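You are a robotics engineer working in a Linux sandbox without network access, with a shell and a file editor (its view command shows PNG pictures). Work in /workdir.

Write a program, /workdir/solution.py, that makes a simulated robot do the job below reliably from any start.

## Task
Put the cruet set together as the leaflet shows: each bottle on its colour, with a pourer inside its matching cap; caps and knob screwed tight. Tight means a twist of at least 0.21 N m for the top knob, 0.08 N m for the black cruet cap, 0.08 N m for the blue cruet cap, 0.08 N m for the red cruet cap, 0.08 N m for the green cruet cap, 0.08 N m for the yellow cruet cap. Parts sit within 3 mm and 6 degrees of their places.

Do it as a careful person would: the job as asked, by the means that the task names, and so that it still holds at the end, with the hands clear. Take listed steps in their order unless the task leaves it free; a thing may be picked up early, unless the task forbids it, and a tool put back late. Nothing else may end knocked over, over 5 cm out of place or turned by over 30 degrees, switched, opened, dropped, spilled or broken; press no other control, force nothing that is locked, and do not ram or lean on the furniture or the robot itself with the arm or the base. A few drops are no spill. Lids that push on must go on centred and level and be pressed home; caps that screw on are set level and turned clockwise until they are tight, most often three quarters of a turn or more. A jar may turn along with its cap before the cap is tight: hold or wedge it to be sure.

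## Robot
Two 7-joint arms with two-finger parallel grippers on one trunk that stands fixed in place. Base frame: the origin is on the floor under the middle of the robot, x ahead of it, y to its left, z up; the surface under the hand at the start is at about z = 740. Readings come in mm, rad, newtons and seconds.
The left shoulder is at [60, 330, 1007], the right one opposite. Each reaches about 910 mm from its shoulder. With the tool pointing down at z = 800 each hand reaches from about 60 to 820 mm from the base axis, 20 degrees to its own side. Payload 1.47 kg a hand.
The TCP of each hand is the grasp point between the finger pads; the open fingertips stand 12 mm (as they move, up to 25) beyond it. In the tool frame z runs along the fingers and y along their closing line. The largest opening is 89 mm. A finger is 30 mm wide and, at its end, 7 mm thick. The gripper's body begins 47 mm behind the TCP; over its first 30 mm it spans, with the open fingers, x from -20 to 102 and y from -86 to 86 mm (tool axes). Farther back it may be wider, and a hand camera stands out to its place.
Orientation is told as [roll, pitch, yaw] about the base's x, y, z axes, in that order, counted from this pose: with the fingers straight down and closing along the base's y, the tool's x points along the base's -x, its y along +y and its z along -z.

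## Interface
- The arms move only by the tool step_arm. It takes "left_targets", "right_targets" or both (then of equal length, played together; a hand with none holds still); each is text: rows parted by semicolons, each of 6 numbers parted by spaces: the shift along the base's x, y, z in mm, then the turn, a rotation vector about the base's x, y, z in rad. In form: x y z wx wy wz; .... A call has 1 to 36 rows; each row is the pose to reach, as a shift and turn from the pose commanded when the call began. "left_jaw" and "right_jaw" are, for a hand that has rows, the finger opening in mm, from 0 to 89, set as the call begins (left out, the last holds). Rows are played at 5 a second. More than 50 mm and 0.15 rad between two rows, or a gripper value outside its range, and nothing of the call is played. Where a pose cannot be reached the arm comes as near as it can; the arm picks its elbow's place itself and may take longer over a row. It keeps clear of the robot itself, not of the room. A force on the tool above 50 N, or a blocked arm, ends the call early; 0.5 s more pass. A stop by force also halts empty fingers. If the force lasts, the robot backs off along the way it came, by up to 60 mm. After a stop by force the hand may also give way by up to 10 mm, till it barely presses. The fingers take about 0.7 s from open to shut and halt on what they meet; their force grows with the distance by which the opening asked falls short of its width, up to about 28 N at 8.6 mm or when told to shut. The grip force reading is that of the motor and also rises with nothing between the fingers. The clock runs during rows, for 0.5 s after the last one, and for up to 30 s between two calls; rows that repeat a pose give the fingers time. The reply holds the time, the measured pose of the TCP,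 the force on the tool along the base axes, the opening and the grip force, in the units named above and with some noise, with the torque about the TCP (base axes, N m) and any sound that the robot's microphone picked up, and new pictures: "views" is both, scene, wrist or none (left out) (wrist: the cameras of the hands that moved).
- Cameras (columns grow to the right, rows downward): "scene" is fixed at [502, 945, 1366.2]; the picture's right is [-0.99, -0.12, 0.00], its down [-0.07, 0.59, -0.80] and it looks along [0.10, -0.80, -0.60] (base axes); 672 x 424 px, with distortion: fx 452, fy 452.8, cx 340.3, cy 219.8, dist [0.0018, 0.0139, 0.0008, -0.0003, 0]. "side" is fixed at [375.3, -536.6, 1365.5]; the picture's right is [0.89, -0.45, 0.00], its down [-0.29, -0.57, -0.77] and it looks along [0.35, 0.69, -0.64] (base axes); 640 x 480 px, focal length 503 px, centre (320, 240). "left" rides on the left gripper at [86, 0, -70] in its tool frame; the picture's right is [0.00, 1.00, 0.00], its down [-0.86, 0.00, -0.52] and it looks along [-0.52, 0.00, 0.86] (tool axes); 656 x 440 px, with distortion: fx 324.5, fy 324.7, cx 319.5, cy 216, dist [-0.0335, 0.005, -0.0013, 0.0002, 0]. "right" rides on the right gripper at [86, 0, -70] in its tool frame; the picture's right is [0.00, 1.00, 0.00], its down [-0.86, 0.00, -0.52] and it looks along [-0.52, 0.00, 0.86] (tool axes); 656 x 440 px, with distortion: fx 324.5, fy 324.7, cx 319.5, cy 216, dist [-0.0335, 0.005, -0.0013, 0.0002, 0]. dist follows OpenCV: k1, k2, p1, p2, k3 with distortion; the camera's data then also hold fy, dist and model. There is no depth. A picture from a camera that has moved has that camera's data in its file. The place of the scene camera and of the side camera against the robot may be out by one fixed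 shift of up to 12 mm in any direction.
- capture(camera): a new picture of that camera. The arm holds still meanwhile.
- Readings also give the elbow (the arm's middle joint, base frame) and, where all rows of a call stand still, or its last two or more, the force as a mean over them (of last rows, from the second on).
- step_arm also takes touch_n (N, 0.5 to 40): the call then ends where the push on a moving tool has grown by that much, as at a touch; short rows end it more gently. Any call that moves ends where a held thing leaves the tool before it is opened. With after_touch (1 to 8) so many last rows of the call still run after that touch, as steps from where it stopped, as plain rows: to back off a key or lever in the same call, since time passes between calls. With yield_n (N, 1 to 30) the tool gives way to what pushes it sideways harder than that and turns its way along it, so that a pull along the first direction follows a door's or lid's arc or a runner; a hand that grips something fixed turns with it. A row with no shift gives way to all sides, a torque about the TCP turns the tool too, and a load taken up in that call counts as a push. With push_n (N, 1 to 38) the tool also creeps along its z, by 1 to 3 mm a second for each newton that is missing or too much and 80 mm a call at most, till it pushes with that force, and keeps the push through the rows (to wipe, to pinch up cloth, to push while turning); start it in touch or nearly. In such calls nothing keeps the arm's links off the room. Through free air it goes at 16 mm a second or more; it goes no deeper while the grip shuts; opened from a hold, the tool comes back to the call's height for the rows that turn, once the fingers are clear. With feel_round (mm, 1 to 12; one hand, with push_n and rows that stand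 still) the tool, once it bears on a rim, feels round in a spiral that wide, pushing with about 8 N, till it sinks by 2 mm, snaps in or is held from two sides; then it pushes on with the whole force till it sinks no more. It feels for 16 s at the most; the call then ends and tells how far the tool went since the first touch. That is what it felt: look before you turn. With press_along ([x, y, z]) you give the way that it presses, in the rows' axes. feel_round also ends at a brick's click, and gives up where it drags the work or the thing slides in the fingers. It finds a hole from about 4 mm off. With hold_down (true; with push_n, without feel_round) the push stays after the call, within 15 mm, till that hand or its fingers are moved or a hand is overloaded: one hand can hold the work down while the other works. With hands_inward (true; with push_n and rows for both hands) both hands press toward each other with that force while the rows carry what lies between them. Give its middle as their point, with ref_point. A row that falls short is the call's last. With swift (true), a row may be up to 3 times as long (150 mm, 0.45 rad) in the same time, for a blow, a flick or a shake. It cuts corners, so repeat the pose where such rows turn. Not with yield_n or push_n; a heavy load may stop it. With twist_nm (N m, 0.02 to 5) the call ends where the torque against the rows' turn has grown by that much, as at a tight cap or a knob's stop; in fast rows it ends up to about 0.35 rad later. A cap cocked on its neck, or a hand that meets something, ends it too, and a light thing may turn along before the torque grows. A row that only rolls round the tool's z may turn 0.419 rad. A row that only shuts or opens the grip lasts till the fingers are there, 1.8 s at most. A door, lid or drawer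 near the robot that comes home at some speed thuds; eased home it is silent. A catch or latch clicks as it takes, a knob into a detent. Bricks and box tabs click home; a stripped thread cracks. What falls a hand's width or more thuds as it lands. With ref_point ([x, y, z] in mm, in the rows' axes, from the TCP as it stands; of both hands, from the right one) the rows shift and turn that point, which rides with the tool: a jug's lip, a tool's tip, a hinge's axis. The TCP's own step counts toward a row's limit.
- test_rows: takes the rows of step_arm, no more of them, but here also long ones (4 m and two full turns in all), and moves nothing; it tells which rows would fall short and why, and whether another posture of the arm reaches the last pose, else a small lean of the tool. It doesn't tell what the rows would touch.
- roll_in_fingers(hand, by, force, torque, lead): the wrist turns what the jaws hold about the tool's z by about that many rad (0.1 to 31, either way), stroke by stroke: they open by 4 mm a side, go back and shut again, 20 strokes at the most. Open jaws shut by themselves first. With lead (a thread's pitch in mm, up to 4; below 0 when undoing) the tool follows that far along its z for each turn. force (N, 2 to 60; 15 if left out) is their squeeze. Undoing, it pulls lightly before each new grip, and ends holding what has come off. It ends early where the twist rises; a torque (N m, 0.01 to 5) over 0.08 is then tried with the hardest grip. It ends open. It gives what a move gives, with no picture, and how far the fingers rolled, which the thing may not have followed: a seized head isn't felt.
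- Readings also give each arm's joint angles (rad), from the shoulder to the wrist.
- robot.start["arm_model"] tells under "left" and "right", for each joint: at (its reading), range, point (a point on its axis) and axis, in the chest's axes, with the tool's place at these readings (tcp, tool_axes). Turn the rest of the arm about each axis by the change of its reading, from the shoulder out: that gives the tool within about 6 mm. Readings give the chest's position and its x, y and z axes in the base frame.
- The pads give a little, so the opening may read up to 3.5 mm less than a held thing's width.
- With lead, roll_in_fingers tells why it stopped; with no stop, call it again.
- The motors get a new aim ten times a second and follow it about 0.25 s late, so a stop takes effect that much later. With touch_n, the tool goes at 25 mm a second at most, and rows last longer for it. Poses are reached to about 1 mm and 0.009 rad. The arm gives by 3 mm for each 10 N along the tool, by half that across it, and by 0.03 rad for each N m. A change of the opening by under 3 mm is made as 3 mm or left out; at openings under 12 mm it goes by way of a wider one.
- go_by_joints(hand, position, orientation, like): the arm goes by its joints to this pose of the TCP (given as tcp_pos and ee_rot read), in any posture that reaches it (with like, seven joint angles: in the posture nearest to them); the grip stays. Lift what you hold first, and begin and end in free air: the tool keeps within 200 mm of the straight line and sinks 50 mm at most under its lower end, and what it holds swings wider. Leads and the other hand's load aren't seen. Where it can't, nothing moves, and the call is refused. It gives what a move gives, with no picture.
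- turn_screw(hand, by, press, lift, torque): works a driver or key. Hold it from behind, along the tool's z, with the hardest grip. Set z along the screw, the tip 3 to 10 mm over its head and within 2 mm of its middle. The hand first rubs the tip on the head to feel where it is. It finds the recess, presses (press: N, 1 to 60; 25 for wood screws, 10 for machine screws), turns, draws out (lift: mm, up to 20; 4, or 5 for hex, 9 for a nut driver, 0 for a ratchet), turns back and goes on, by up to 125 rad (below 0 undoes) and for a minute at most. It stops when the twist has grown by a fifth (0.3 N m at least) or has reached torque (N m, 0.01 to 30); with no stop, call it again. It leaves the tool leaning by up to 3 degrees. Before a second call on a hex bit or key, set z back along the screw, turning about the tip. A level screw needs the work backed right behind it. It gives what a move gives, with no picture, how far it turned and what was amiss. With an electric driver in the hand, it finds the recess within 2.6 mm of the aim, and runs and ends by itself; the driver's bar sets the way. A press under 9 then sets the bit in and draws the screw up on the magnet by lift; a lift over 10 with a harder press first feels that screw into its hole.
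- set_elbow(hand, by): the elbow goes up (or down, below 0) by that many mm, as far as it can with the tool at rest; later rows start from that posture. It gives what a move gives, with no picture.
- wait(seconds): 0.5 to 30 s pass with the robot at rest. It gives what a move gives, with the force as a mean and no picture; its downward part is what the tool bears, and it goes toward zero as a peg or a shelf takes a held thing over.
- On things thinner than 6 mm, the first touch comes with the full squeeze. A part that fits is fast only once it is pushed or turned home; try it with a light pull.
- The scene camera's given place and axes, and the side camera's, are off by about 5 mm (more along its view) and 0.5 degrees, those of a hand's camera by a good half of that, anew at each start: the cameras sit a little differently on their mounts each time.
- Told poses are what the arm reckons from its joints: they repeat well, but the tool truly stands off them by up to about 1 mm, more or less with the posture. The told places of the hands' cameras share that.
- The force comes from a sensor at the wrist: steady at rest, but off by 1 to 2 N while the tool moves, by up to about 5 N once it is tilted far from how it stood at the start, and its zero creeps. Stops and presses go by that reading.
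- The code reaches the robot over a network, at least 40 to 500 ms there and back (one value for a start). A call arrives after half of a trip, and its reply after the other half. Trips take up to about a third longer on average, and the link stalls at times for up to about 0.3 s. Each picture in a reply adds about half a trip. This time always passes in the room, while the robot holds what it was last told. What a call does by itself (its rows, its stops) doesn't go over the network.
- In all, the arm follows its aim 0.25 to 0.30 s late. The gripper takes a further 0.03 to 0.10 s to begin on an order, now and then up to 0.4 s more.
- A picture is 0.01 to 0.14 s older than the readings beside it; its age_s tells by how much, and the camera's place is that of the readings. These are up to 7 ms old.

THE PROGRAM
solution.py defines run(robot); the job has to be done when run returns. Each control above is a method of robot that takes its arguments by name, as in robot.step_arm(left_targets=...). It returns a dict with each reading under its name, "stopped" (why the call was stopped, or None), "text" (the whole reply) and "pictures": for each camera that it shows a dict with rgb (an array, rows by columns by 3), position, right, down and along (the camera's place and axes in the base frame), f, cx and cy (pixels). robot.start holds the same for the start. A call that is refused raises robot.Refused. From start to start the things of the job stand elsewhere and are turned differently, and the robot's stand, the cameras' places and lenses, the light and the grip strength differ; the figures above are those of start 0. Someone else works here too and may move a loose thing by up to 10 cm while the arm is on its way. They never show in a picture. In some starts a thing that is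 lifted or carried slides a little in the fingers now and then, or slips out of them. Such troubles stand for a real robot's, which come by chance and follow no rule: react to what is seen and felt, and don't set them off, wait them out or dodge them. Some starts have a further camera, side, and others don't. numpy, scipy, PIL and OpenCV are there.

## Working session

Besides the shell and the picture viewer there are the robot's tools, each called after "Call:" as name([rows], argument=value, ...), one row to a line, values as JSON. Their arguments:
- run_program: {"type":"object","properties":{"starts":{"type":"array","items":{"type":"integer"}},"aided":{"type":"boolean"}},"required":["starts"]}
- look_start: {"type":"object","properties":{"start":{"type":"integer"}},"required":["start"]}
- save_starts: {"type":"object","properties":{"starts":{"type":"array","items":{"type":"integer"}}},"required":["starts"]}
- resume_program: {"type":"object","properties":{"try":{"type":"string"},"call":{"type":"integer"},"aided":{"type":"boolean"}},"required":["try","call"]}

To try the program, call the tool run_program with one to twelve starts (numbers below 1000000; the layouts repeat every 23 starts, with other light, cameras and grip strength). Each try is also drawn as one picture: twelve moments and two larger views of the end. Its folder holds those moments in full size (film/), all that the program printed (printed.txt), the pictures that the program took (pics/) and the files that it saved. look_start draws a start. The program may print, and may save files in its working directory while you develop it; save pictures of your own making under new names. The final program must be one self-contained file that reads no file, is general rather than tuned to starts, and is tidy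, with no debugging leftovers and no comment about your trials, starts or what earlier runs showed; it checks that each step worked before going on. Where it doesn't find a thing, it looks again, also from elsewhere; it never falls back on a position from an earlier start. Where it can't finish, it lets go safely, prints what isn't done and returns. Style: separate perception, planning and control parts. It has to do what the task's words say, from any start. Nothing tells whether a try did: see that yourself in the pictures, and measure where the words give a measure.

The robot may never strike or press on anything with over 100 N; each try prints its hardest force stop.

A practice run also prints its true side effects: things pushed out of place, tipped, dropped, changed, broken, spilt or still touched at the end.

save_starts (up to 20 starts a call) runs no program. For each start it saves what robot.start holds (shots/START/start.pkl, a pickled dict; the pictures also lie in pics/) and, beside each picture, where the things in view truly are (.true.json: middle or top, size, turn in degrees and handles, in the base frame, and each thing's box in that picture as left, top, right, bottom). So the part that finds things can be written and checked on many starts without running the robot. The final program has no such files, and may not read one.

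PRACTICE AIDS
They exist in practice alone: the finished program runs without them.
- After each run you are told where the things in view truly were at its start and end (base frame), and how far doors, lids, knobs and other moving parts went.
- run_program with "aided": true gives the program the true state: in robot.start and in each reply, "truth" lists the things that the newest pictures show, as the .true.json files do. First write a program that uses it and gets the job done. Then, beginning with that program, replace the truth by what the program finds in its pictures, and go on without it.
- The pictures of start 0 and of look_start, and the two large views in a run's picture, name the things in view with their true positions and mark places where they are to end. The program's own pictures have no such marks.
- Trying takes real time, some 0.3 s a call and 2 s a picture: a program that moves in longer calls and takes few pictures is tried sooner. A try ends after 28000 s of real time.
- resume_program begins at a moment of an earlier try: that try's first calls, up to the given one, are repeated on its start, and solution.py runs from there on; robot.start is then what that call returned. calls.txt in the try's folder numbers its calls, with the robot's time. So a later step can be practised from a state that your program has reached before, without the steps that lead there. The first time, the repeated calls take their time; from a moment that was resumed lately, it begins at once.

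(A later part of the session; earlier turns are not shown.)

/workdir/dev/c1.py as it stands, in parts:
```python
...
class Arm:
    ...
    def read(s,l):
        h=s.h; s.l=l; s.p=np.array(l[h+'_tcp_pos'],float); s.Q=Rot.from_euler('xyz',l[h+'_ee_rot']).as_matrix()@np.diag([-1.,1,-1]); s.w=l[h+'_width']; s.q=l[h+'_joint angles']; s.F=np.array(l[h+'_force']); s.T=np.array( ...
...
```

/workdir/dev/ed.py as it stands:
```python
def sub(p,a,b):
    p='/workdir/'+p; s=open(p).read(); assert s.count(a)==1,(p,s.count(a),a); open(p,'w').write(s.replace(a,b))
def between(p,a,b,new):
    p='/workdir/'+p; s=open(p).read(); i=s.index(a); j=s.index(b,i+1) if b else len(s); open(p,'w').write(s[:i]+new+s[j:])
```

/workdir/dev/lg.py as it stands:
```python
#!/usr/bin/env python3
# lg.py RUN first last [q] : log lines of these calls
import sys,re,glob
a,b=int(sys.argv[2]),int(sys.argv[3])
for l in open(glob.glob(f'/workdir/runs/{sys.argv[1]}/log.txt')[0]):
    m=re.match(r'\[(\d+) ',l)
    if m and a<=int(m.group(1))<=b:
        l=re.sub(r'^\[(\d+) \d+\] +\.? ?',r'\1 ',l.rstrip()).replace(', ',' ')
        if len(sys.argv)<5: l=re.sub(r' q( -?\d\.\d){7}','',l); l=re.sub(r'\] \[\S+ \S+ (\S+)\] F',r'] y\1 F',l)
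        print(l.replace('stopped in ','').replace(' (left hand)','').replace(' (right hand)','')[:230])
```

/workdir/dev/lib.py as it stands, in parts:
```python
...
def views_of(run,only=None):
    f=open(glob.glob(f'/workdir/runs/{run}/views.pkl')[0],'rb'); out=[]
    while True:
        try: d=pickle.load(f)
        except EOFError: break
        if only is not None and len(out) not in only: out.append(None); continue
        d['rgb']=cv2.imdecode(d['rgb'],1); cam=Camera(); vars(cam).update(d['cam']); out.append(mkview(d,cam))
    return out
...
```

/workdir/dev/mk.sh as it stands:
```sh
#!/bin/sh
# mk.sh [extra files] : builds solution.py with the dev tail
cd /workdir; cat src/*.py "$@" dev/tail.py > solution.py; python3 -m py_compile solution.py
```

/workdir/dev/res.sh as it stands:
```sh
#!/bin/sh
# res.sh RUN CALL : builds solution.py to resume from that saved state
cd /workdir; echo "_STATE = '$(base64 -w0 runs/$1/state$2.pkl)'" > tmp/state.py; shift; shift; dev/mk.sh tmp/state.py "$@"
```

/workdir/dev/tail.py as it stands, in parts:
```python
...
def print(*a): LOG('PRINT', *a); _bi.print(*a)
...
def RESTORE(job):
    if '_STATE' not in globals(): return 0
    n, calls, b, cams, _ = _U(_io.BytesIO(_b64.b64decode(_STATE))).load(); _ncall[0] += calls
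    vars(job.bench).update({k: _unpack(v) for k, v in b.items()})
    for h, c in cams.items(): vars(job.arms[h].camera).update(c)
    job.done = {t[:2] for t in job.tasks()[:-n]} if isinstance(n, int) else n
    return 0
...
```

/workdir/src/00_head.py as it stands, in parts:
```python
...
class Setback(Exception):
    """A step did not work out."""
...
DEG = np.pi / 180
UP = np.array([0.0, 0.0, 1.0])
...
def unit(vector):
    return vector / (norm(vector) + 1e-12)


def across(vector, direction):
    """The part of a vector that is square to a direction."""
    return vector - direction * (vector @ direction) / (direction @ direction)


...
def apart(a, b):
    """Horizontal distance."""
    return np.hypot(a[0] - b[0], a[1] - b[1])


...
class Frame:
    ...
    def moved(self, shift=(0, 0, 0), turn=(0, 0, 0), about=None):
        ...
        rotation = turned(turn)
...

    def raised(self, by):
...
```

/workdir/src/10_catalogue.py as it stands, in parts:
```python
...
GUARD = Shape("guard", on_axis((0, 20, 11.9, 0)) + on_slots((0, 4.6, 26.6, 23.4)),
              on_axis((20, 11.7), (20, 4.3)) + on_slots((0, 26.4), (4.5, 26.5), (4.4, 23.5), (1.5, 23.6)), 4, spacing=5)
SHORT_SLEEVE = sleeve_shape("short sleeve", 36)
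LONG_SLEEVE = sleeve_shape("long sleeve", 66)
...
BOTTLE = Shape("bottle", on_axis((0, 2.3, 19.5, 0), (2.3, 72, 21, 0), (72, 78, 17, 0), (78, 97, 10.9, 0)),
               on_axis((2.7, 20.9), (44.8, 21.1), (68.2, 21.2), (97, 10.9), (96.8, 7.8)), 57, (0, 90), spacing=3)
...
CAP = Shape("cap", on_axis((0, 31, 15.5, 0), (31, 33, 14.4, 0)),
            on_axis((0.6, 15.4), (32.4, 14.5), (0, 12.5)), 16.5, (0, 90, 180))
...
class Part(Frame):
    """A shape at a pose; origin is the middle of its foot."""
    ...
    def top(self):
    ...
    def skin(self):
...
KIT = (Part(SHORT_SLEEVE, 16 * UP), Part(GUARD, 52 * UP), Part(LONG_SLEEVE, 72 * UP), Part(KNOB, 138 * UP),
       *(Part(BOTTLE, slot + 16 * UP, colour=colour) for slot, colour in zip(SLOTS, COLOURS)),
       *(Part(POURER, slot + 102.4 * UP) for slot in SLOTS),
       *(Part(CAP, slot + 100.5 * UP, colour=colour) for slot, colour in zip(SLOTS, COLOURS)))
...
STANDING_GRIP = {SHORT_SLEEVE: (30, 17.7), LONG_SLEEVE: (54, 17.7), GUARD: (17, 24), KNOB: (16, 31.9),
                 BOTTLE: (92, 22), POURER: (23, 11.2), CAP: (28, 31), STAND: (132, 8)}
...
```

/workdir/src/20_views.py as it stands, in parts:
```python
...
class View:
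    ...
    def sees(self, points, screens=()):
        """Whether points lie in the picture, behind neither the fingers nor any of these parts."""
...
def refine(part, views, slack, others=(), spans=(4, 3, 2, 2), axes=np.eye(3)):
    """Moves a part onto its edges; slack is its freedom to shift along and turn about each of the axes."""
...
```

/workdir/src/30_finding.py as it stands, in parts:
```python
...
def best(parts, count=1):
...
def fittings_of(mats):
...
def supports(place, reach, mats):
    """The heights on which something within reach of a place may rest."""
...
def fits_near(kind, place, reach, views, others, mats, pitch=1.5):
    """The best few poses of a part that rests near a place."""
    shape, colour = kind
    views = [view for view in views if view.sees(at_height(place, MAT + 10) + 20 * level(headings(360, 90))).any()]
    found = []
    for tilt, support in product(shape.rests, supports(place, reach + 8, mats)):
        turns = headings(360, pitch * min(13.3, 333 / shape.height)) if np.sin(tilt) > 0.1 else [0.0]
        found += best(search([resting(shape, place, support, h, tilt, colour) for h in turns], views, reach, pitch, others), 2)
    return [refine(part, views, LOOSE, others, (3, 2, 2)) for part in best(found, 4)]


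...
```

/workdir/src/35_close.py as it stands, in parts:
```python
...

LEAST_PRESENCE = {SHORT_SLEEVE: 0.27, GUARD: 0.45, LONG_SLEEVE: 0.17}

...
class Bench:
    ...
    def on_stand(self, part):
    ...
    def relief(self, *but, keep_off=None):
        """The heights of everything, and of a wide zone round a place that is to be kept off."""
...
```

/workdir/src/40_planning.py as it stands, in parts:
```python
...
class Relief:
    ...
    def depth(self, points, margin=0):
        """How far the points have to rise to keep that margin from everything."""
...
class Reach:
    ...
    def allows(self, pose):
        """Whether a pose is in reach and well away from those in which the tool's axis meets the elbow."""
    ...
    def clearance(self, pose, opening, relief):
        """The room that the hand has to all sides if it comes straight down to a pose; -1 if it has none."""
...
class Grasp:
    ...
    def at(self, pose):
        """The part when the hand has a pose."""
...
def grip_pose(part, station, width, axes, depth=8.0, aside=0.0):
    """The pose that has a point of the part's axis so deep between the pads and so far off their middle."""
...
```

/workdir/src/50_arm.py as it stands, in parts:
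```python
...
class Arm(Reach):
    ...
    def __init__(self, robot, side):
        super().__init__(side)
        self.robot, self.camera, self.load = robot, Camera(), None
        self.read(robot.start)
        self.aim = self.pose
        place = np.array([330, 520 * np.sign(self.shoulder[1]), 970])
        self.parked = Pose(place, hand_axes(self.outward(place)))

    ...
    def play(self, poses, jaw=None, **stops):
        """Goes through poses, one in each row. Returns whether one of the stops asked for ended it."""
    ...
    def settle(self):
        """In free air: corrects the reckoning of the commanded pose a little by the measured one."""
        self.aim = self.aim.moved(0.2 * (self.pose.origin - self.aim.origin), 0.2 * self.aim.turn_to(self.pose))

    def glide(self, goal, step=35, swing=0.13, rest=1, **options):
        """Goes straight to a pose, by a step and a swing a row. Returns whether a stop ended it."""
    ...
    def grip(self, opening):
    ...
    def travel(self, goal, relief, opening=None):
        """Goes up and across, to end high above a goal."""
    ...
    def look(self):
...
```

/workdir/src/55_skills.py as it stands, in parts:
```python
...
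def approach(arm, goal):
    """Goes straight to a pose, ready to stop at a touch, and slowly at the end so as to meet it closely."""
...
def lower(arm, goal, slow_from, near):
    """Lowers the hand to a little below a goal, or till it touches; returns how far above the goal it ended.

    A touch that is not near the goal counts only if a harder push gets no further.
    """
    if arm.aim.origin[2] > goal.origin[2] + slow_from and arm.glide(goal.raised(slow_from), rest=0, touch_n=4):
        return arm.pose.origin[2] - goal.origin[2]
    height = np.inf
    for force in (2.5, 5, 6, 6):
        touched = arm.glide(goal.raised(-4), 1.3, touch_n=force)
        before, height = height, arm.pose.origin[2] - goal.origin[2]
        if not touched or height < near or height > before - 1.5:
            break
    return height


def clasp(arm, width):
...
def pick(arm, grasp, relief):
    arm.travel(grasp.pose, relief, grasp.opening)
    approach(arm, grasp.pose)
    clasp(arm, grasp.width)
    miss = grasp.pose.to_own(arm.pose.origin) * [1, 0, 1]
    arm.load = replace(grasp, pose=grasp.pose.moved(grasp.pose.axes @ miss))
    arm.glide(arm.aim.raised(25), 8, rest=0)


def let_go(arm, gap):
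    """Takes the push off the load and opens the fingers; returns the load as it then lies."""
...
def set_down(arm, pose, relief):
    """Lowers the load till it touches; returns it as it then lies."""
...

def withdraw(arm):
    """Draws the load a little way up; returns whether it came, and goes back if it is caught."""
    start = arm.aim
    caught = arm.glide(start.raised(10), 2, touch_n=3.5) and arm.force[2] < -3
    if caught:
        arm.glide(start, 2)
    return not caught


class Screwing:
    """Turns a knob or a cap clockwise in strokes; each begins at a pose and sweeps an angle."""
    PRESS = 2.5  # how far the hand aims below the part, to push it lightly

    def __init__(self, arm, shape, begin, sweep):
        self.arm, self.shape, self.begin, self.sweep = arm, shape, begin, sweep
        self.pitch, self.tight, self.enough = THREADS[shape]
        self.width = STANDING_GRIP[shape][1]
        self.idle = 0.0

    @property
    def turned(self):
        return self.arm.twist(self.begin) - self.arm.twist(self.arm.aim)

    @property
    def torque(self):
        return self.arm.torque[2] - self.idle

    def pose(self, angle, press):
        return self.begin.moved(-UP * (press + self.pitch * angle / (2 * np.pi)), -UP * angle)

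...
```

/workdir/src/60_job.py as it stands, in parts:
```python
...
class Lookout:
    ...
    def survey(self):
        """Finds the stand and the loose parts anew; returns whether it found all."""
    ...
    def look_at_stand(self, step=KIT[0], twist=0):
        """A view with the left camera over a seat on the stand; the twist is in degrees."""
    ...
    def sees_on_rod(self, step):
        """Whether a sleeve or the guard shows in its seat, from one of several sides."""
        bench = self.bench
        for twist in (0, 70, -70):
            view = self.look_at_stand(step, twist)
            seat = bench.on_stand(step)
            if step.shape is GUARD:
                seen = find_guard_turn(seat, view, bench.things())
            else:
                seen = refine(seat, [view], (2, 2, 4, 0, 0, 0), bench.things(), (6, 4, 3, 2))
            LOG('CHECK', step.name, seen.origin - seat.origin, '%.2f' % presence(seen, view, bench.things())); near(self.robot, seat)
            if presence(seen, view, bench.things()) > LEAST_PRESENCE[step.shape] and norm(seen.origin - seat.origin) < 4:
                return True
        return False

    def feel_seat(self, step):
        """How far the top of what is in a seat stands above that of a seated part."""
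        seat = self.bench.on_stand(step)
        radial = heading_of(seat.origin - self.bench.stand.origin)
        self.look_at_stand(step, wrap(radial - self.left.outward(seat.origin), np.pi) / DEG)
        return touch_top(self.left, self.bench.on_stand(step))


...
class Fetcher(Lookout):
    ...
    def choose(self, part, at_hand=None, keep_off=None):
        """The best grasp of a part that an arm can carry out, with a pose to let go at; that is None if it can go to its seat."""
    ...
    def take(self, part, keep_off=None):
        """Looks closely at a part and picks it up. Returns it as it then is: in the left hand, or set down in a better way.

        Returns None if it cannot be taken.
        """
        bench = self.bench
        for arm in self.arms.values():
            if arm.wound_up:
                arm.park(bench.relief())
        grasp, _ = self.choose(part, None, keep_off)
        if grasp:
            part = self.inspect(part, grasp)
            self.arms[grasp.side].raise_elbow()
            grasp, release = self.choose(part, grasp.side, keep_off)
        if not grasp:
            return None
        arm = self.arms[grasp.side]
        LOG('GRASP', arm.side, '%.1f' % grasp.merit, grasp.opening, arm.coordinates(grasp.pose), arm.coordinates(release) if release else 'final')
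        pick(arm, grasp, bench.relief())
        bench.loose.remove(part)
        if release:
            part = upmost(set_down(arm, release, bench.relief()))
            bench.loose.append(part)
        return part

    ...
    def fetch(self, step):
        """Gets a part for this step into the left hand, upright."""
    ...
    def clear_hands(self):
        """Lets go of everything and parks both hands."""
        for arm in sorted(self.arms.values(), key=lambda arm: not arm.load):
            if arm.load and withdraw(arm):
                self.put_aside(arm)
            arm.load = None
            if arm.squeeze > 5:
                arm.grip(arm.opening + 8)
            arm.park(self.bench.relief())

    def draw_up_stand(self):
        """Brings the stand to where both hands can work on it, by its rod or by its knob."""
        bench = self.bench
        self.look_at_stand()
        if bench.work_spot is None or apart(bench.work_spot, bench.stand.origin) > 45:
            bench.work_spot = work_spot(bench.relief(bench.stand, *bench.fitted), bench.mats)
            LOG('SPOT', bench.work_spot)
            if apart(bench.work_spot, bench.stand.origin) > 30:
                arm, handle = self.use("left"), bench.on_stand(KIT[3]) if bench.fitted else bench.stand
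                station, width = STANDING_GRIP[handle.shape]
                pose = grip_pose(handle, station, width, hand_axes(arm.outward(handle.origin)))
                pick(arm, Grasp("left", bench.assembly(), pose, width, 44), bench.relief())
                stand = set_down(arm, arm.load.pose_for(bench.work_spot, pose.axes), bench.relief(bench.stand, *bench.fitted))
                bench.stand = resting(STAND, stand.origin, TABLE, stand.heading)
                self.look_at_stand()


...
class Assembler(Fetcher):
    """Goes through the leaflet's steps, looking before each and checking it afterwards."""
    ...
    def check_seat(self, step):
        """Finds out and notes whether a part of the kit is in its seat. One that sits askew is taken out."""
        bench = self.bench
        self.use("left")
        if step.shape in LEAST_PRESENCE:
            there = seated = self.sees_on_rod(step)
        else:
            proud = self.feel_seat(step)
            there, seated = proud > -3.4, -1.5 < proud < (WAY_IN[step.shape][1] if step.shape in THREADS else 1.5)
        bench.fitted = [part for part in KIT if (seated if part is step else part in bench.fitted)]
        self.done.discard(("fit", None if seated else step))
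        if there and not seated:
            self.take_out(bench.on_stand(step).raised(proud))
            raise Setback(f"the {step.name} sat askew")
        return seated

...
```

View /workdir/tmp/a.png

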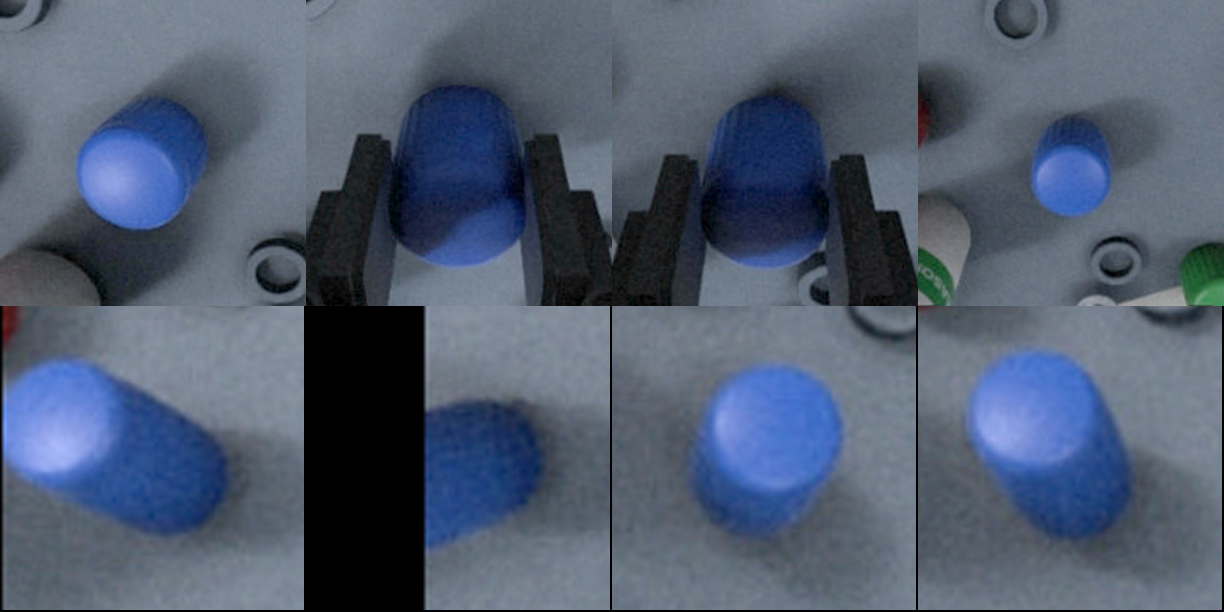

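```bash
cd /workdir; export OMP_NUM_THREADS=1; cat > tmp/q.py <<'E'
exec(open('dev/lib.py').read())
V=views_of('027_start79')
c=np.array([555,-19,760.])
for name,W in (('survey1',V[4:16]),('inspect',V[16:18]),('18',V[18:19]),('19',V[19:20]),('20',V[20:21]),('21',V[21:22]),('survey2',V[22:34])):
    W=[v for v in W if v.sees(c[None]+[0,0,20])[0]]
    F=[refine(Part(CAP,np.array([555,-19,z])),W,(2,2,4,0,0,0) if len(W)>1 else (.2,.2,4,0,0,0)) for z in (750,753,756,759)]
    f=best(F)[0]; print(name,f.origin,round(f.score,2))
for v in V[16:22]: print([(t['name'],t['centre'],t['foot_top_z']) for t in v.picture['truth'] if 'blue cruet cap' in t['name']])
E
python3 tmp/q.py
```

```text
survey1 [554.37 -19.29 751.28] 0.87
inspect [555.3  -19.34 751.55] 0.8
18 [555.04 -18.92 750.82] 0.54
19 [554.98 -19.04 751.35] 0.44
20 [554.96 -19.05 753.54] 0.4
21 [554.98 -19.05 756.06] 0.76
survey2 [552.52 -18.79 752.49] 0.87
[]
[]
[]
[]
[]
[]
```

```bash
cd /workdir; ls runs/027_start79/state*; cat > tmp/o1.py <<'E'

def run(robot):
    job = Assembler(robot); RESTORE(job); b = job.bench
    part = [p for p in job.bench.loose if p.kind == (CAP, 'blue')][0]
    grasp, _ = job.choose(part); arm = job.arms[grasp.side]
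    pose = grasp.pose.raised(-8)
    arm.travel(pose, b.relief(), grasp.opening); approach(arm, pose); clasp(arm, 31)
    arm.look()
    x, y = pose.axes[:, 0], pose.axes[:, 1]
    start = arm.aim
    for i in range(1, 11):
        arm.glide(start.moved(turn=np.cross(UP, y) * 0.04 * i, about=part.origin + 15 * y), 2, swing=.02, rest=2)
    arm.look()
    for i in range(4): arm.glide(arm.aim.raised(3), 1, rest=2)
    arm.look()
    arm.glide(arm.aim.raised(-12), 1, rest=2)
E
dev/res.sh 027_start79 44 tmp/o1.py
```

```text
runs/027_start79/state44.pkl
```

Call:
resume_program(try="027_start79", call=44, aided=true)

```text
start 79: the program ran to its end; ended at 124 s after 23 calls; force stops 0; side effects: cruet cap1 is still touched; picture: runs/028_start79/film.png
truly, at the start (base frame, mm): cruet stand middle [586.0, 315.0, 815.0], turned -91.0 degrees; short sleeve middle [482.0, 680.0, 758.0], turned -138.0 degrees; long sleeve middle [473.0, 557.0, 783.0], turned -119.0 degrees; ring guard middle [648.0, 655.0, 760.0], turned 73.0 degrees; black banded cruet middle [690.0, -54.0, 798.0], turned 122.0 degrees; pourer middle [724.0, 26.0, 763.0], turned -105.0 degrees; blue banded cruet middle [515.0, 130.0, 798.0], turned -90.0 degrees; pourer middle [468.0, 83.0, 763.0], turned 176.0 degrees; red banded cruet middle [751.0, 191.0, 788.0], turned -69.0 degrees; pourer middle [475.0, -3.0, 763.0], turned 176.0 degrees; green banded cruet middle [540.0, 60.0, 798.0], turned -159.0 degrees; pourer middle [779.0, 53.0, 751.0], turned -74.0 degrees; yellow banded cruet middle [615.0, 130.0, 798.0], turned -90.0 degrees; pourer middle [673.0, 4.0, 763.0], turned 104.0 degrees; top knob middle [631.0, 463.0, 763.0], turned -124.0 degrees; black cruet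 cap middle [666.0, 96.0, 766.0], turned -93.0 degrees
truly, at the end (base frame, mm): cruet stand middle [492.0, 290.0, 815.0], turned -91.0 degrees; short sleeve middle [482.0, 680.0, 758.0], turned -138.0 degrees; long sleeve middle [473.0, 557.0, 783.0], turned -119.0 degrees; ring guard middle [648.0, 655.0, 760.0], turned 73.0 degrees; black banded cruet middle [690.0, -54.0, 798.0], turned 122.0 degrees; pourer middle [724.0, 26.0, 763.0], turned -105.0 degrees; blue banded cruet middle [515.0, 130.0, 798.0], turned -90.0 degrees; pourer middle [468.0, 83.0, 763.0], turned 176.0 degrees; red banded cruet middle [751.0, 191.0, 788.0], turned -69.0 degrees; pourer middle [475.0, -3.0, 763.0], turned 176.0 degrees; green banded cruet middle [540.0, 60.0, 798.0], turned -159.0 degrees; pourer middle [779.0, 53.0, 750.0], turned -73.0 degrees; yellow banded cruet middle [615.0, 130.0, 798.0], turned -90.0 degrees; pourer middle [673.0, 4.0, 763.0], turned 104.0 degrees; top knob middle [631.0, 463.0, 763.0], turned -124.0 degrees; black cruet cap middle [666.0, 96.0, 766.0], turned -93.0 degrees
```

```bash
cd /workdir; r=$(ls runs | tail -1); python3 dev/lg.py $r 44 80 | cut -c1-150
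```

```text
46 test every row is in reach
47 l 10 jaw=43 [555.3 -18.5 822.3] y2.487 F [0.1 -0.4 -0.1] T [0.06 0.01 0.0] w 42.9
48 l 6 touch_n=4 [555.5 -18.9 787.0] y2.487 F [-0.1 0.1 0.1] T [-0.01 -0.02 -0.01] w 42.9
49 l 1 jaw=0 [555.3 -19.2 787.1] y2.486 F [-0.4 -1.0 0.1] T [0.01 0.03 -0.03] w 30.3
50 view 0
51 l 5  [554.7 -20.0 787.0] y2.487 F [-1.1 -0.8 -0.3] T [-0.12 0.02 0.03] w 30.3
52 l 5  [553.7 -20.9 787.1] y2.485 F [0.7 -1.0 -3.3] T [-0.16 0.07 0.08] w 30.7
53 l 5  [553.1 -21.6 787.5] y2.492 F [-0.9 2.2 -2.7] T [-0.21 0.24 0.11] w 30.7
54 l 5  [552.8 -22.5 787.5] y2.489 F [-0.5 2.7 -2.6] T [-0.28 0.31 0.0] w 31.1
55 l 5  [552.2 -23.4 788.0] y2.489 F [0.2 3.3 -2.3] T [-0.33 0.26 0.16] w 31.1
56 l 5  [551.4 -24.3 788.6] y2.487 F [0.7 3.6 -2.6] T [-0.37 0.28 0.13] w 31.4
57 l 4  [550.6 -25.2 788.8] y2.489 F [0.8 3.8 -2.3] T [-0.36 0.22 0.14] w 31.8
58 l 5  [549.1 -27.0 789.3] y2.491 F [0.6 3.0 -5.1] T [-0.17 0.06 0.14] w 31.8
59 l 5  [547.6 -28.9 790.1] y2.487 F [-1.3 2.6 -4.3] T [-0.16 0.05 0.04] w 31.4
60 l 4  [546.3 -30.5 790.5] y2.487 F [-1.4 2.5 -2.9] T [-0.02 0.18 0.03] w 31.4
61 view 1
62 l 6  [546.1 -32.0 794.9] y2.487 F [-0.3 -1.3 0.1] T [0.0 -0.08 -0.03] w 30.3
63 l 6  [545.9 -31.0 796.8] y2.487 F [-2.1 -1.1 -0.5] T [-0.06 -0.03 -0.03] w 30.3
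64 l 6  [546.3 -30.4 799.0] y2.487 F [-0.5 0.2 -1.0] T [0.02 -0.09 -0.03] w 30.3
65 l 6  [546.2 -30.3 802.1] y2.487 F [-0.5 0.0 -1.1] T [0.04 -0.08 -0.03] w 30.3
66 view 2
67 l 15  [547.1 -31.9 797.5] y2.489 F [-3.0 2.8 10.8] T [0.13 0.05 -0.02] w 30.3
67 END cpu 0
```

```bash
cd /workdir; python3 dev/lg.py 026_start71 70 79 | cut -c1-170; python3 dev/lg.py 026_start71 468 474 | cut -c1-170;  grep SURVEY runs/026_start71/log.txt | grep -o "pourer([^)]*)"; echo; for f in runs/02[36]*/log.txt; do awk '/GRASP/{g=$0; n=0} / \. [lr] /{n++; if(g&&(n==1||n==3||n==4)){match($0,/F \[[^]]*\]/); s=substr($0,RSTART,RLENGTH); split(s,a,/[],]/); f[n]=a[3]; if(n==4){match($0,/ w [0-9.]*/); print substr($0,RSTART+3,2), f[4]-f[1], f[4]-f[3]; g=""}}}' $f; done | awk '{k=int($1); c[k]++; if(!(k in m)||$2<m[k])m[k]=$2; if(!(k in z)||$3<z[k])z[k]=$3} END{for(k in c)print k,c[k],m[k],z[k]}' | sort -n | tr '\n' ';'
```

```text
70 l 18  [367.3 254.7 957.7] y2.817 F [0.3 0.5 -0.1] T [-0.07 0.06 0.0] w 18.0
71 view 24
71 INHAND 0.0 short sleeve(367.3,254.6,910.3 t0 h-56.1 s0.75)
71 TRUTH short sleeve [367.0 255.0 928.0] -69.0 0 [910.0 946.0]
71 STAND stand(410.2,240.5,740.0 t0 h-110.1 s0.89) stand(410.1,240.5,740.0 t0 h-110.1 s0.88)
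72 l 7  [409.9 240.3 951.3] y2.819 F [0.3 0.1 0.0] T [-0.02 0.06 0.01] w 18.0
73 l 1 touch_n=4 [410.1 240.5 944.0] y2.819 F [0.4 0.1 -0.1] T [-0.02 0.07 0.01] w 18.0
74 l 36 touch_n=2.5 [410.3 240.3 924.3] y2.819 F [0.1 0.3 0.1] T [-0.06 0.03 0.0] w 18.0 ['row 18: TOUCH']
75 l 36 touch_n=5 [410.5 240.2 924.0] y2.819 F [0.3 0.2 0.1] T [-0.03 0.05 0.0] w 18.0 ['row 4: TOUCH']
76 view 25
76 INHAND 0.0 short sleeve(410.5,240.1,876.6 t0 h-56.0 s0.75)
76 TRUTH short sleeve [410.0 241.0 895.0] -69.0 0 [877.0 913.0]
76 STAND stand(410.2,240.5,740.0 t0 h-110.2 s0.88) stand(410.2,240.5,740.0 t0 h-110.2 s0.87)
77 l 1 jaw=26 [410.5 240.3 923.9] y2.819 F [0.2 0.2 0.0] T [-0.03 0.02 0.0] w 25.9 ['heard: thud']
78 l 1  [410.3 240.2 931.3] y2.819 F [0.2 0.3 -0.1] T [-0.03 0.03 0.01] w 25.9
79 l 3 jaw=89 [375.9 249.1 945.4] y2.89 F [0.3 0.4 0.0] T [-0.07 0.05 -0.01] w 88.9
468 view 78
469 l 8 jaw=89 [661.0 -38.6 826.8] y2.618 F [0.6 -0.5 -0.4] T [0.06 0.07 -0.01] w 88.9
470 view 79
470 INSPECT pourer(710.8,-66.7,750.4 t0 h-0.0 s0.53) -> pourer(710.3,-67.4,750.4 t1 h0.1 s0.64)
470 TRUTH pourer [710.0 -67.0 763.0] 92.0 0 [750.0 776.0]
471 test every row is in reach
471 GRASP left 7.0 23.2 [706.3 -65.1 789.8  -0.5  -0.1  -0.2] [412.2  72.7 779.5  -0.7  -0.2  -0.2]
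472 l 6 jaw=23.2 [706.5 -65.0 819.0] y2.62 F [0.6 -0.2 0.1] T [0.03 0.08 -0.01] w 22.7
473 l 6 touch_n=4 [706.7 -65.1 790.2] y2.62 F [0.7 -0.4 0.3] T [0.08 0.1 0.0] w 22.7
474 l 1 jaw=0 [706.7 -65.1 790.2] y2.62 F [0.8 -0.3 0.3] T [0.05 0.12 -0.01] w 0.0
474 PRINT Setback on trying to fit the pourer: the left hand shut to 0 mm instead of 11 mm
pourer(722.8,-18.7,750.4 t0 h0.0 s0.58)
pourer(636.8,-47.7,750.6 t1 h-0.0 s0.58)
pourer(710.8,-66.7,750.4 t0 h-0.0 s0.53)
pourer(795.2,-9.4,754.2 t107 h33.4 s0.43)
pourer(446.8,-29.9,746.7 t73 h-176.6 s0.37)
pourer(795.6,-9.4,754.0 t107 h33.7 s0.47)
pourer(703.5,8.4,750.4 t1 h0.0 s0.46)
pourer(447.0,-30.1,746.7 t73 h-176.1 s0.40)

7 1 0.2 0;11 88 -1 -2.4;12 27 -0.5 -0.7;17 26 -0.7 -0.7;18 13 -0.5 -0.8;20 31 -0.7 -2.8;21 72 -1.3 -3.2;22 35 -1 -2.3;23 9 -1.2 -1.5;24 6 -0.8 -1.6;29 1 0 -0.1;30 116 -6.7 -6.9;31 21 -0.6 -1.4;32 2 -0.3 -2.6;40 2 -0.6 -0.7;41 6 -0.7 -3.1;88 2 -11.8 -0.1;
```

```bash
cd /workdir; cat > tmp/e.py <<'E'
exec(open('dev/ed.py').read())
sub('src/50_arm.py','''        self.aim = self.pose
        place =''','''        self.aim, self.free_force = self.pose, self.force
        place =''')
sub('src/50_arm.py','''        """In free air: corrects the reckoning of the commanded pose a little by the measured one."""
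''','''        """In free air: notes the force, and corrects the reckoning of the commanded pose a little by the measured one."""
        self.free_force = self.force
''')
sub('src/55_skills.py','''        before, height = height, arm.pose.origin[2] - goal.origin[2]
''','''        before, height = height, arm.pose.origin[2] - goal.origin[2] if touched else -4
''')
sub('src/55_skills.py','''    arm.glide(arm.aim.raised(25), 8, rest=0)
''','')
between('src/55_skills.py','def withdraw(arm)','class Screwing','''def withdraw(arm):
    """Draws what the fingers hold a little way up; returns whether it came, and goes back if it is caught."""
    start = arm.aim
    arm.glide(start.raised(8), 3)
    caught = arm.force[2] < arm.free_force[2] - 2.6
    if caught:
        arm.glide(start, 3)
    return not caught


def lever_off(arm, relief):
    """Frees a load that sits tight on a fitting of the mat: takes it deeper and tips it over its own edge."""
    load = replace(arm.load, pose=arm.load.pose.raised(-8))
    let_go(arm, 4)
    approach(arm, load.pose)
    clasp(arm, load.width)
    sides = [unit(across(sign * load.pose.axes[:, 1], UP)) for sign in (-1, 1)]
    ways = [[load.pose.moved(turn=angle * np.cross(UP, side), about=load.part.origin + side * load.width / 2)
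             for angle in np.linspace(0, 25 * DEG, 20)] for side in sides]
    way = max(ways, key=lambda poses: (arm.allows(poses[-1]), arm.clearance(poses[-1], load.width, relief)))
    arm.play(way)
    if withdraw(arm):
        arm.glide(load.pose.raised(18), 4, 0.06)
        arm.load = load
    else:
        arm.play(way[::-1])


''')
sub('src/60_job.py','''        bench.loose.remove(part)
        if release:''','''        bench.loose.remove(part)
        if not withdraw(arm):
            lever_off(arm, bench.relief())
            raise Setback(f"the {part.name} sat tight on the mat")
        if release:''')
sub('src/60_job.py','''                stand = set_down(arm, arm.load.pose_for''','''                arm.glide(arm.aim.raised(25), 8, rest=0)
                stand = set_down(arm, arm.load.pose_for''')
sub('src/60_job.py','''            if arm.load and withdraw(arm):
''','''            if arm.load and (self.bench.relief().depth(arm.load.at(arm.pose).skin()) < -8 or withdraw(arm)):
''')
sub('src/60_job.py','''"""Whether a sleeve or the guard shows in its seat, from one of several sides."""''','''"""Whether the short sleeve or the guard shows in its seat, from one of several sides."""''')
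sub('src/60_job.py','''    def feel_seat(self, step):''','''    def feels_on_rod(self, step):
        """Whether the fingers, shut on the rod, find the long sleeve there."""
        arm, (station, width) = self.left, STANDING_GRIP[step.shape]
        self.look_at_stand(step)
        pose = grip_pose(self.bench.on_stand(step), station, width, arm.aim.axes)
        arm.travel(pose, self.bench.relief(), width + 14)
        approach(arm, pose)
        arm.grip(0)
        found = abs(arm.opening - width) < 3.5
        arm.grip(width + 14)
        return found

    def feel_seat(self, step):''')
sub('src/60_job.py','''            there = seated = self.sees_on_rod(step)
''','''            there = seated = self.sees_on_rod(step)
        elif step.shape is LONG_SLEEVE:
            there = seated = self.feels_on_rod(step)
''')
sub('src/35_close.py','{SHORT_SLEEVE: 0.27, GUARD: 0.45, LONG_SLEEVE: 0.17}','{SHORT_SLEEVE: 0.24, GUARD: 0.45}')
sub('src/30_finding.py','''    found = []
    for tilt, support in product(shape.rests, supports(place, reach + 8, mats)):
''','''    perches = {(0.0, fitting.top[2]) for fitting in fittings_of(mats)
               if shape in (BOTTLE, CAP) and apart(fitting.origin, place) < reach + 8}
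    found = []
    for tilt, support in [*product(shape.rests, supports(place, reach + 8, mats)), *perches]:
''')
E
python3 tmp/e.py; cat > tmp/o1.py <<'E'

def run(robot):
    job = Assembler(robot); RESTORE(job); b = job.bench
    try: job.fetch(KIT[14])
    except Setback as e: print(e)
    job.clear_hands(); job.survey(); job.fetch(KIT[14]); job.clear_hands()
E
dev/res.sh 027_start79 44 tmp/o1.py
```

```text
(no output)
```

Call:
resume_program(try="027_start79", call=44, aided=true)

```text
start 79: the program ran to its end; ended at 237 s after 70 calls; force stops 0; side effects: cruet cap1 is still touched; picture: runs/029_start79/film.png
truly, at the start (base frame, mm): cruet stand middle [586.0, 315.0, 815.0], turned -91.0 degrees; short sleeve middle [482.0, 680.0, 758.0], turned -138.0 degrees; long sleeve middle [473.0, 557.0, 783.0], turned -119.0 degrees; ring guard middle [648.0, 655.0, 760.0], turned 73.0 degrees; black banded cruet middle [690.0, -54.0, 798.0], turned 122.0 degrees; pourer middle [724.0, 26.0, 763.0], turned -105.0 degrees; blue banded cruet middle [515.0, 130.0, 798.0], turned -90.0 degrees; pourer middle [468.0, 83.0, 763.0], turned 176.0 degrees; red banded cruet middle [751.0, 191.0, 788.0], turned -69.0 degrees; pourer middle [475.0, -3.0, 763.0], turned 176.0 degrees; green banded cruet middle [540.0, 60.0, 798.0], turned -159.0 degrees; pourer middle [779.0, 53.0, 751.0], turned -74.0 degrees; yellow banded cruet middle [615.0, 130.0, 798.0], turned -90.0 degrees; pourer middle [673.0, 4.0, 763.0], turned 104.0 degrees; top knob middle [631.0, 463.0, 763.0], turned -124.0 degrees; black cruet cap middle [666.0, 96.0, 766.0], turned -93.0 degrees
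truly, at the end (base frame, mm): cruet stand middle [492.0, 290.0, 815.0], turned -91.0 degrees; short sleeve middle [482.0, 680.0, 758.0], turned -138.0 degrees; long sleeve middle [473.0, 557.0, 783.0], turned -119.0 degrees; ring guard middle [648.0, 655.0, 760.0], turned 73.0 degrees; black banded cruet middle [688.0, -60.0, 798.0], turned 122.0 degrees; pourer middle [722.0, 19.0, 763.0], turned -105.0 degrees; blue banded cruet middle [513.0, 123.0, 798.0], turned -90.0 degrees; pourer middle [466.0, 76.0, 763.0], turned 176.0 degrees; red banded cruet middle [751.0, 191.0, 788.0], turned -69.0 degrees; pourer middle [473.0, -10.0, 763.0], turned 176.0 degrees; green banded cruet middle [538.0, 53.0, 798.0], turned -159.0 degrees; pourer middle [779.0, 55.0, 750.0], turned -75.0 degrees; yellow banded cruet middle [613.0, 123.0, 798.0], turned -90.0 degrees; pourer middle [671.0, -3.0, 763.0], turned 104.0 degrees; top knob middle [631.0, 463.0, 763.0], turned -124.0 degrees; black cruet cap middle [664.0, 89.0, 766.0], turned -93.0 degrees
the blue cap sat tight on the mat
le "solution.py", line 1957, in take
    raise Setback(f"the {part.name} sat tight on the mat")
<run_path>.Setback: the blue cap sat tight on the mat
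```

```bash
cd /workdir; r=$(ls runs | tail -1); python3 dev/lg.py $r 52 70 | cut -c1-150; grep INSPECT runs/$r/log.txt
```

```text
52 l 13 jaw=89 [499.3 -44.8 851.2] y2.487 F [-0.1 -0.5 -0.2] T [0.08 -0.01 0.0] w 88.8
53 view 1
53 INSPECT blue cap(555.0,-19.0,750.6 t1 h0.1 s0.82) -> blue cap(555.0,-19.2,750.7 t1 h-0.1 s0.86)
54 l 1 by=22.5 [498.8 -45.3 850.7] y2.487 F [-0.4 0.1 0.0] T [-0.02 -0.04 0.01] w 88.8
55 test every row is in reach
55 GRASP left 7.3 43 [555.2 -19.3 795.1  -0.7   0.   -0. ] final
56 l 9 jaw=43 [555.2 -19.6 823.2] y2.485 F [0.1 -0.1 -0.6] T [0.02 0.01 -0.01] w 42.9
57 l 6 touch_n=4 [555.1 -18.9 795.4] y2.485 F [0.3 -0.3 -0.1] T [0.05 0.03 -0.01] w 42.9
58 l 1 jaw=0 [554.9 -19.0 795.5] y2.485 F [0.1 -0.3 0.1] T [-0.01 0.05 -0.03] w 30.7
59 l 4  [555.7 -19.1 802.9] y2.489 F [0.6 0.7 -8.6] T [-0.06 0.09 0.04] w 30.7
60 l 4  [555.2 -19.8 795.7] y2.486 F [0.2 -0.1 -6.4] T [0.02 0.05 -0.02] w 30.7
61 l 1 jaw=38.7 [555.3 -19.4 795.6] y2.486 F [-0.1 0.0 -0.2] T [0.01 -0.03 -0.01] w 38.9
62 l 6 touch_n=4 [554.3 -18.5 787.1] y2.486 F [0.0 -0.2 0.1] T [0.03 0.0 0.0] w 38.9
63 l 1 jaw=0 [555.2 -19.3 787.6] y2.484 F [1.4 -2.2 -0.2] T [0.01 -0.07 -0.03] w 30.3
64 l 20  [547.6 -27.5 790.7] y2.501 F [3.6 4.6 -1.1] T [-0.32 0.13 0.08] w 34.0
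65 l 4  [543.5 -32.0 795.4] y2.489 F [-1.2 0.1 -9.6] T [-0.35 0.28 0.04] w 34.0
66 l 4  [544.3 -32.2 791.8] y2.491 F [-4.2 1.9 -2.6] T [-0.2 0.17 0.05] w 34.0
67 l 20  [552.1 -24.6 793.1] y2.482 F [-8.3 -4.0 3.0] T [-0.11 0.1 -0.02] w 30.3
67 PRINT the blue cap sat tight on the mat
68 l 1 jaw=38.3 [552.2 -24.5 793.1] y2.482 F [-0.1 -0.2 -0.1] T [0.03 -0.01 -0.01] w 38.5
69 l 30  [329.5 520.6 970.0] y-2.529 F [0.2 0.1 -0.5] T [0.01 0.01 0.0] w 38.5
70 r 11 jaw=89 [441.6 -245.7 948.1] y-2.929 F [-0.6 -0.4 0.1] T [0.05 -0.04 0.01] w 88.8
[53 109] INSPECT blue cap(555.0,-19.0,750.6 t1 h0.1 s0.82) -> blue cap(555.0,-19.2,750.7 t1 h-0.1 s0.86)
[100 210] INSPECT blue cap(551.7,-24.3,752.2 t1 h0.0 s0.91) -> blue cap(551.9,-23.7,750.8 t1 h0.2 s0.81)
```

```bash
cd /workdir; ls; wc src/*; cat dev/mk.sh dev/res.sh; cat tmp/o1.py
```

```text
__pycache__
data
dev
pics
runs
shots
solution.py
src
start0
tmp
   130    501   4006 src/00_head.py
   261   1846  13146 src/10_catalogue.py
   259   1695  13329 src/20_views.py
    68    509   4092 src/25_mount.py
   262   1650  13622 src/30_finding.py
    75    457   3705 src/35_close.py
   322   2102  16606 src/40_planning.py
    86    592   4577 src/45_plan2.py
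   140    705   6982 src/50_arm.py
   163    745   6568 src/55_skills.py
   515   2442  25050 src/60_job.py
  2281  13244 111683 total
#!/bin/sh
# mk.sh [extra files] : builds solution.py with the dev tail
cd /workdir; cat src/*.py "$@" dev/tail.py > solution.py; python3 -m py_compile solution.py
#!/bin/sh
# res.sh RUN CALL : builds solution.py to resume from that saved state
cd /workdir; echo "_STATE = '$(base64 -w0 runs/$1/state$2.pkl)'" > tmp/state.py; shift; shift; dev/mk.sh tmp/state.py "$@"

def run(robot):
    job = Assembler(robot); RESTORE(job); b = job.bench
    try: job.fetch(KIT[14])
    except Setback as e: print(e)
    job.clear_hands(); job.survey(); job.fetch(KIT[14]); job.clear_hands()
```

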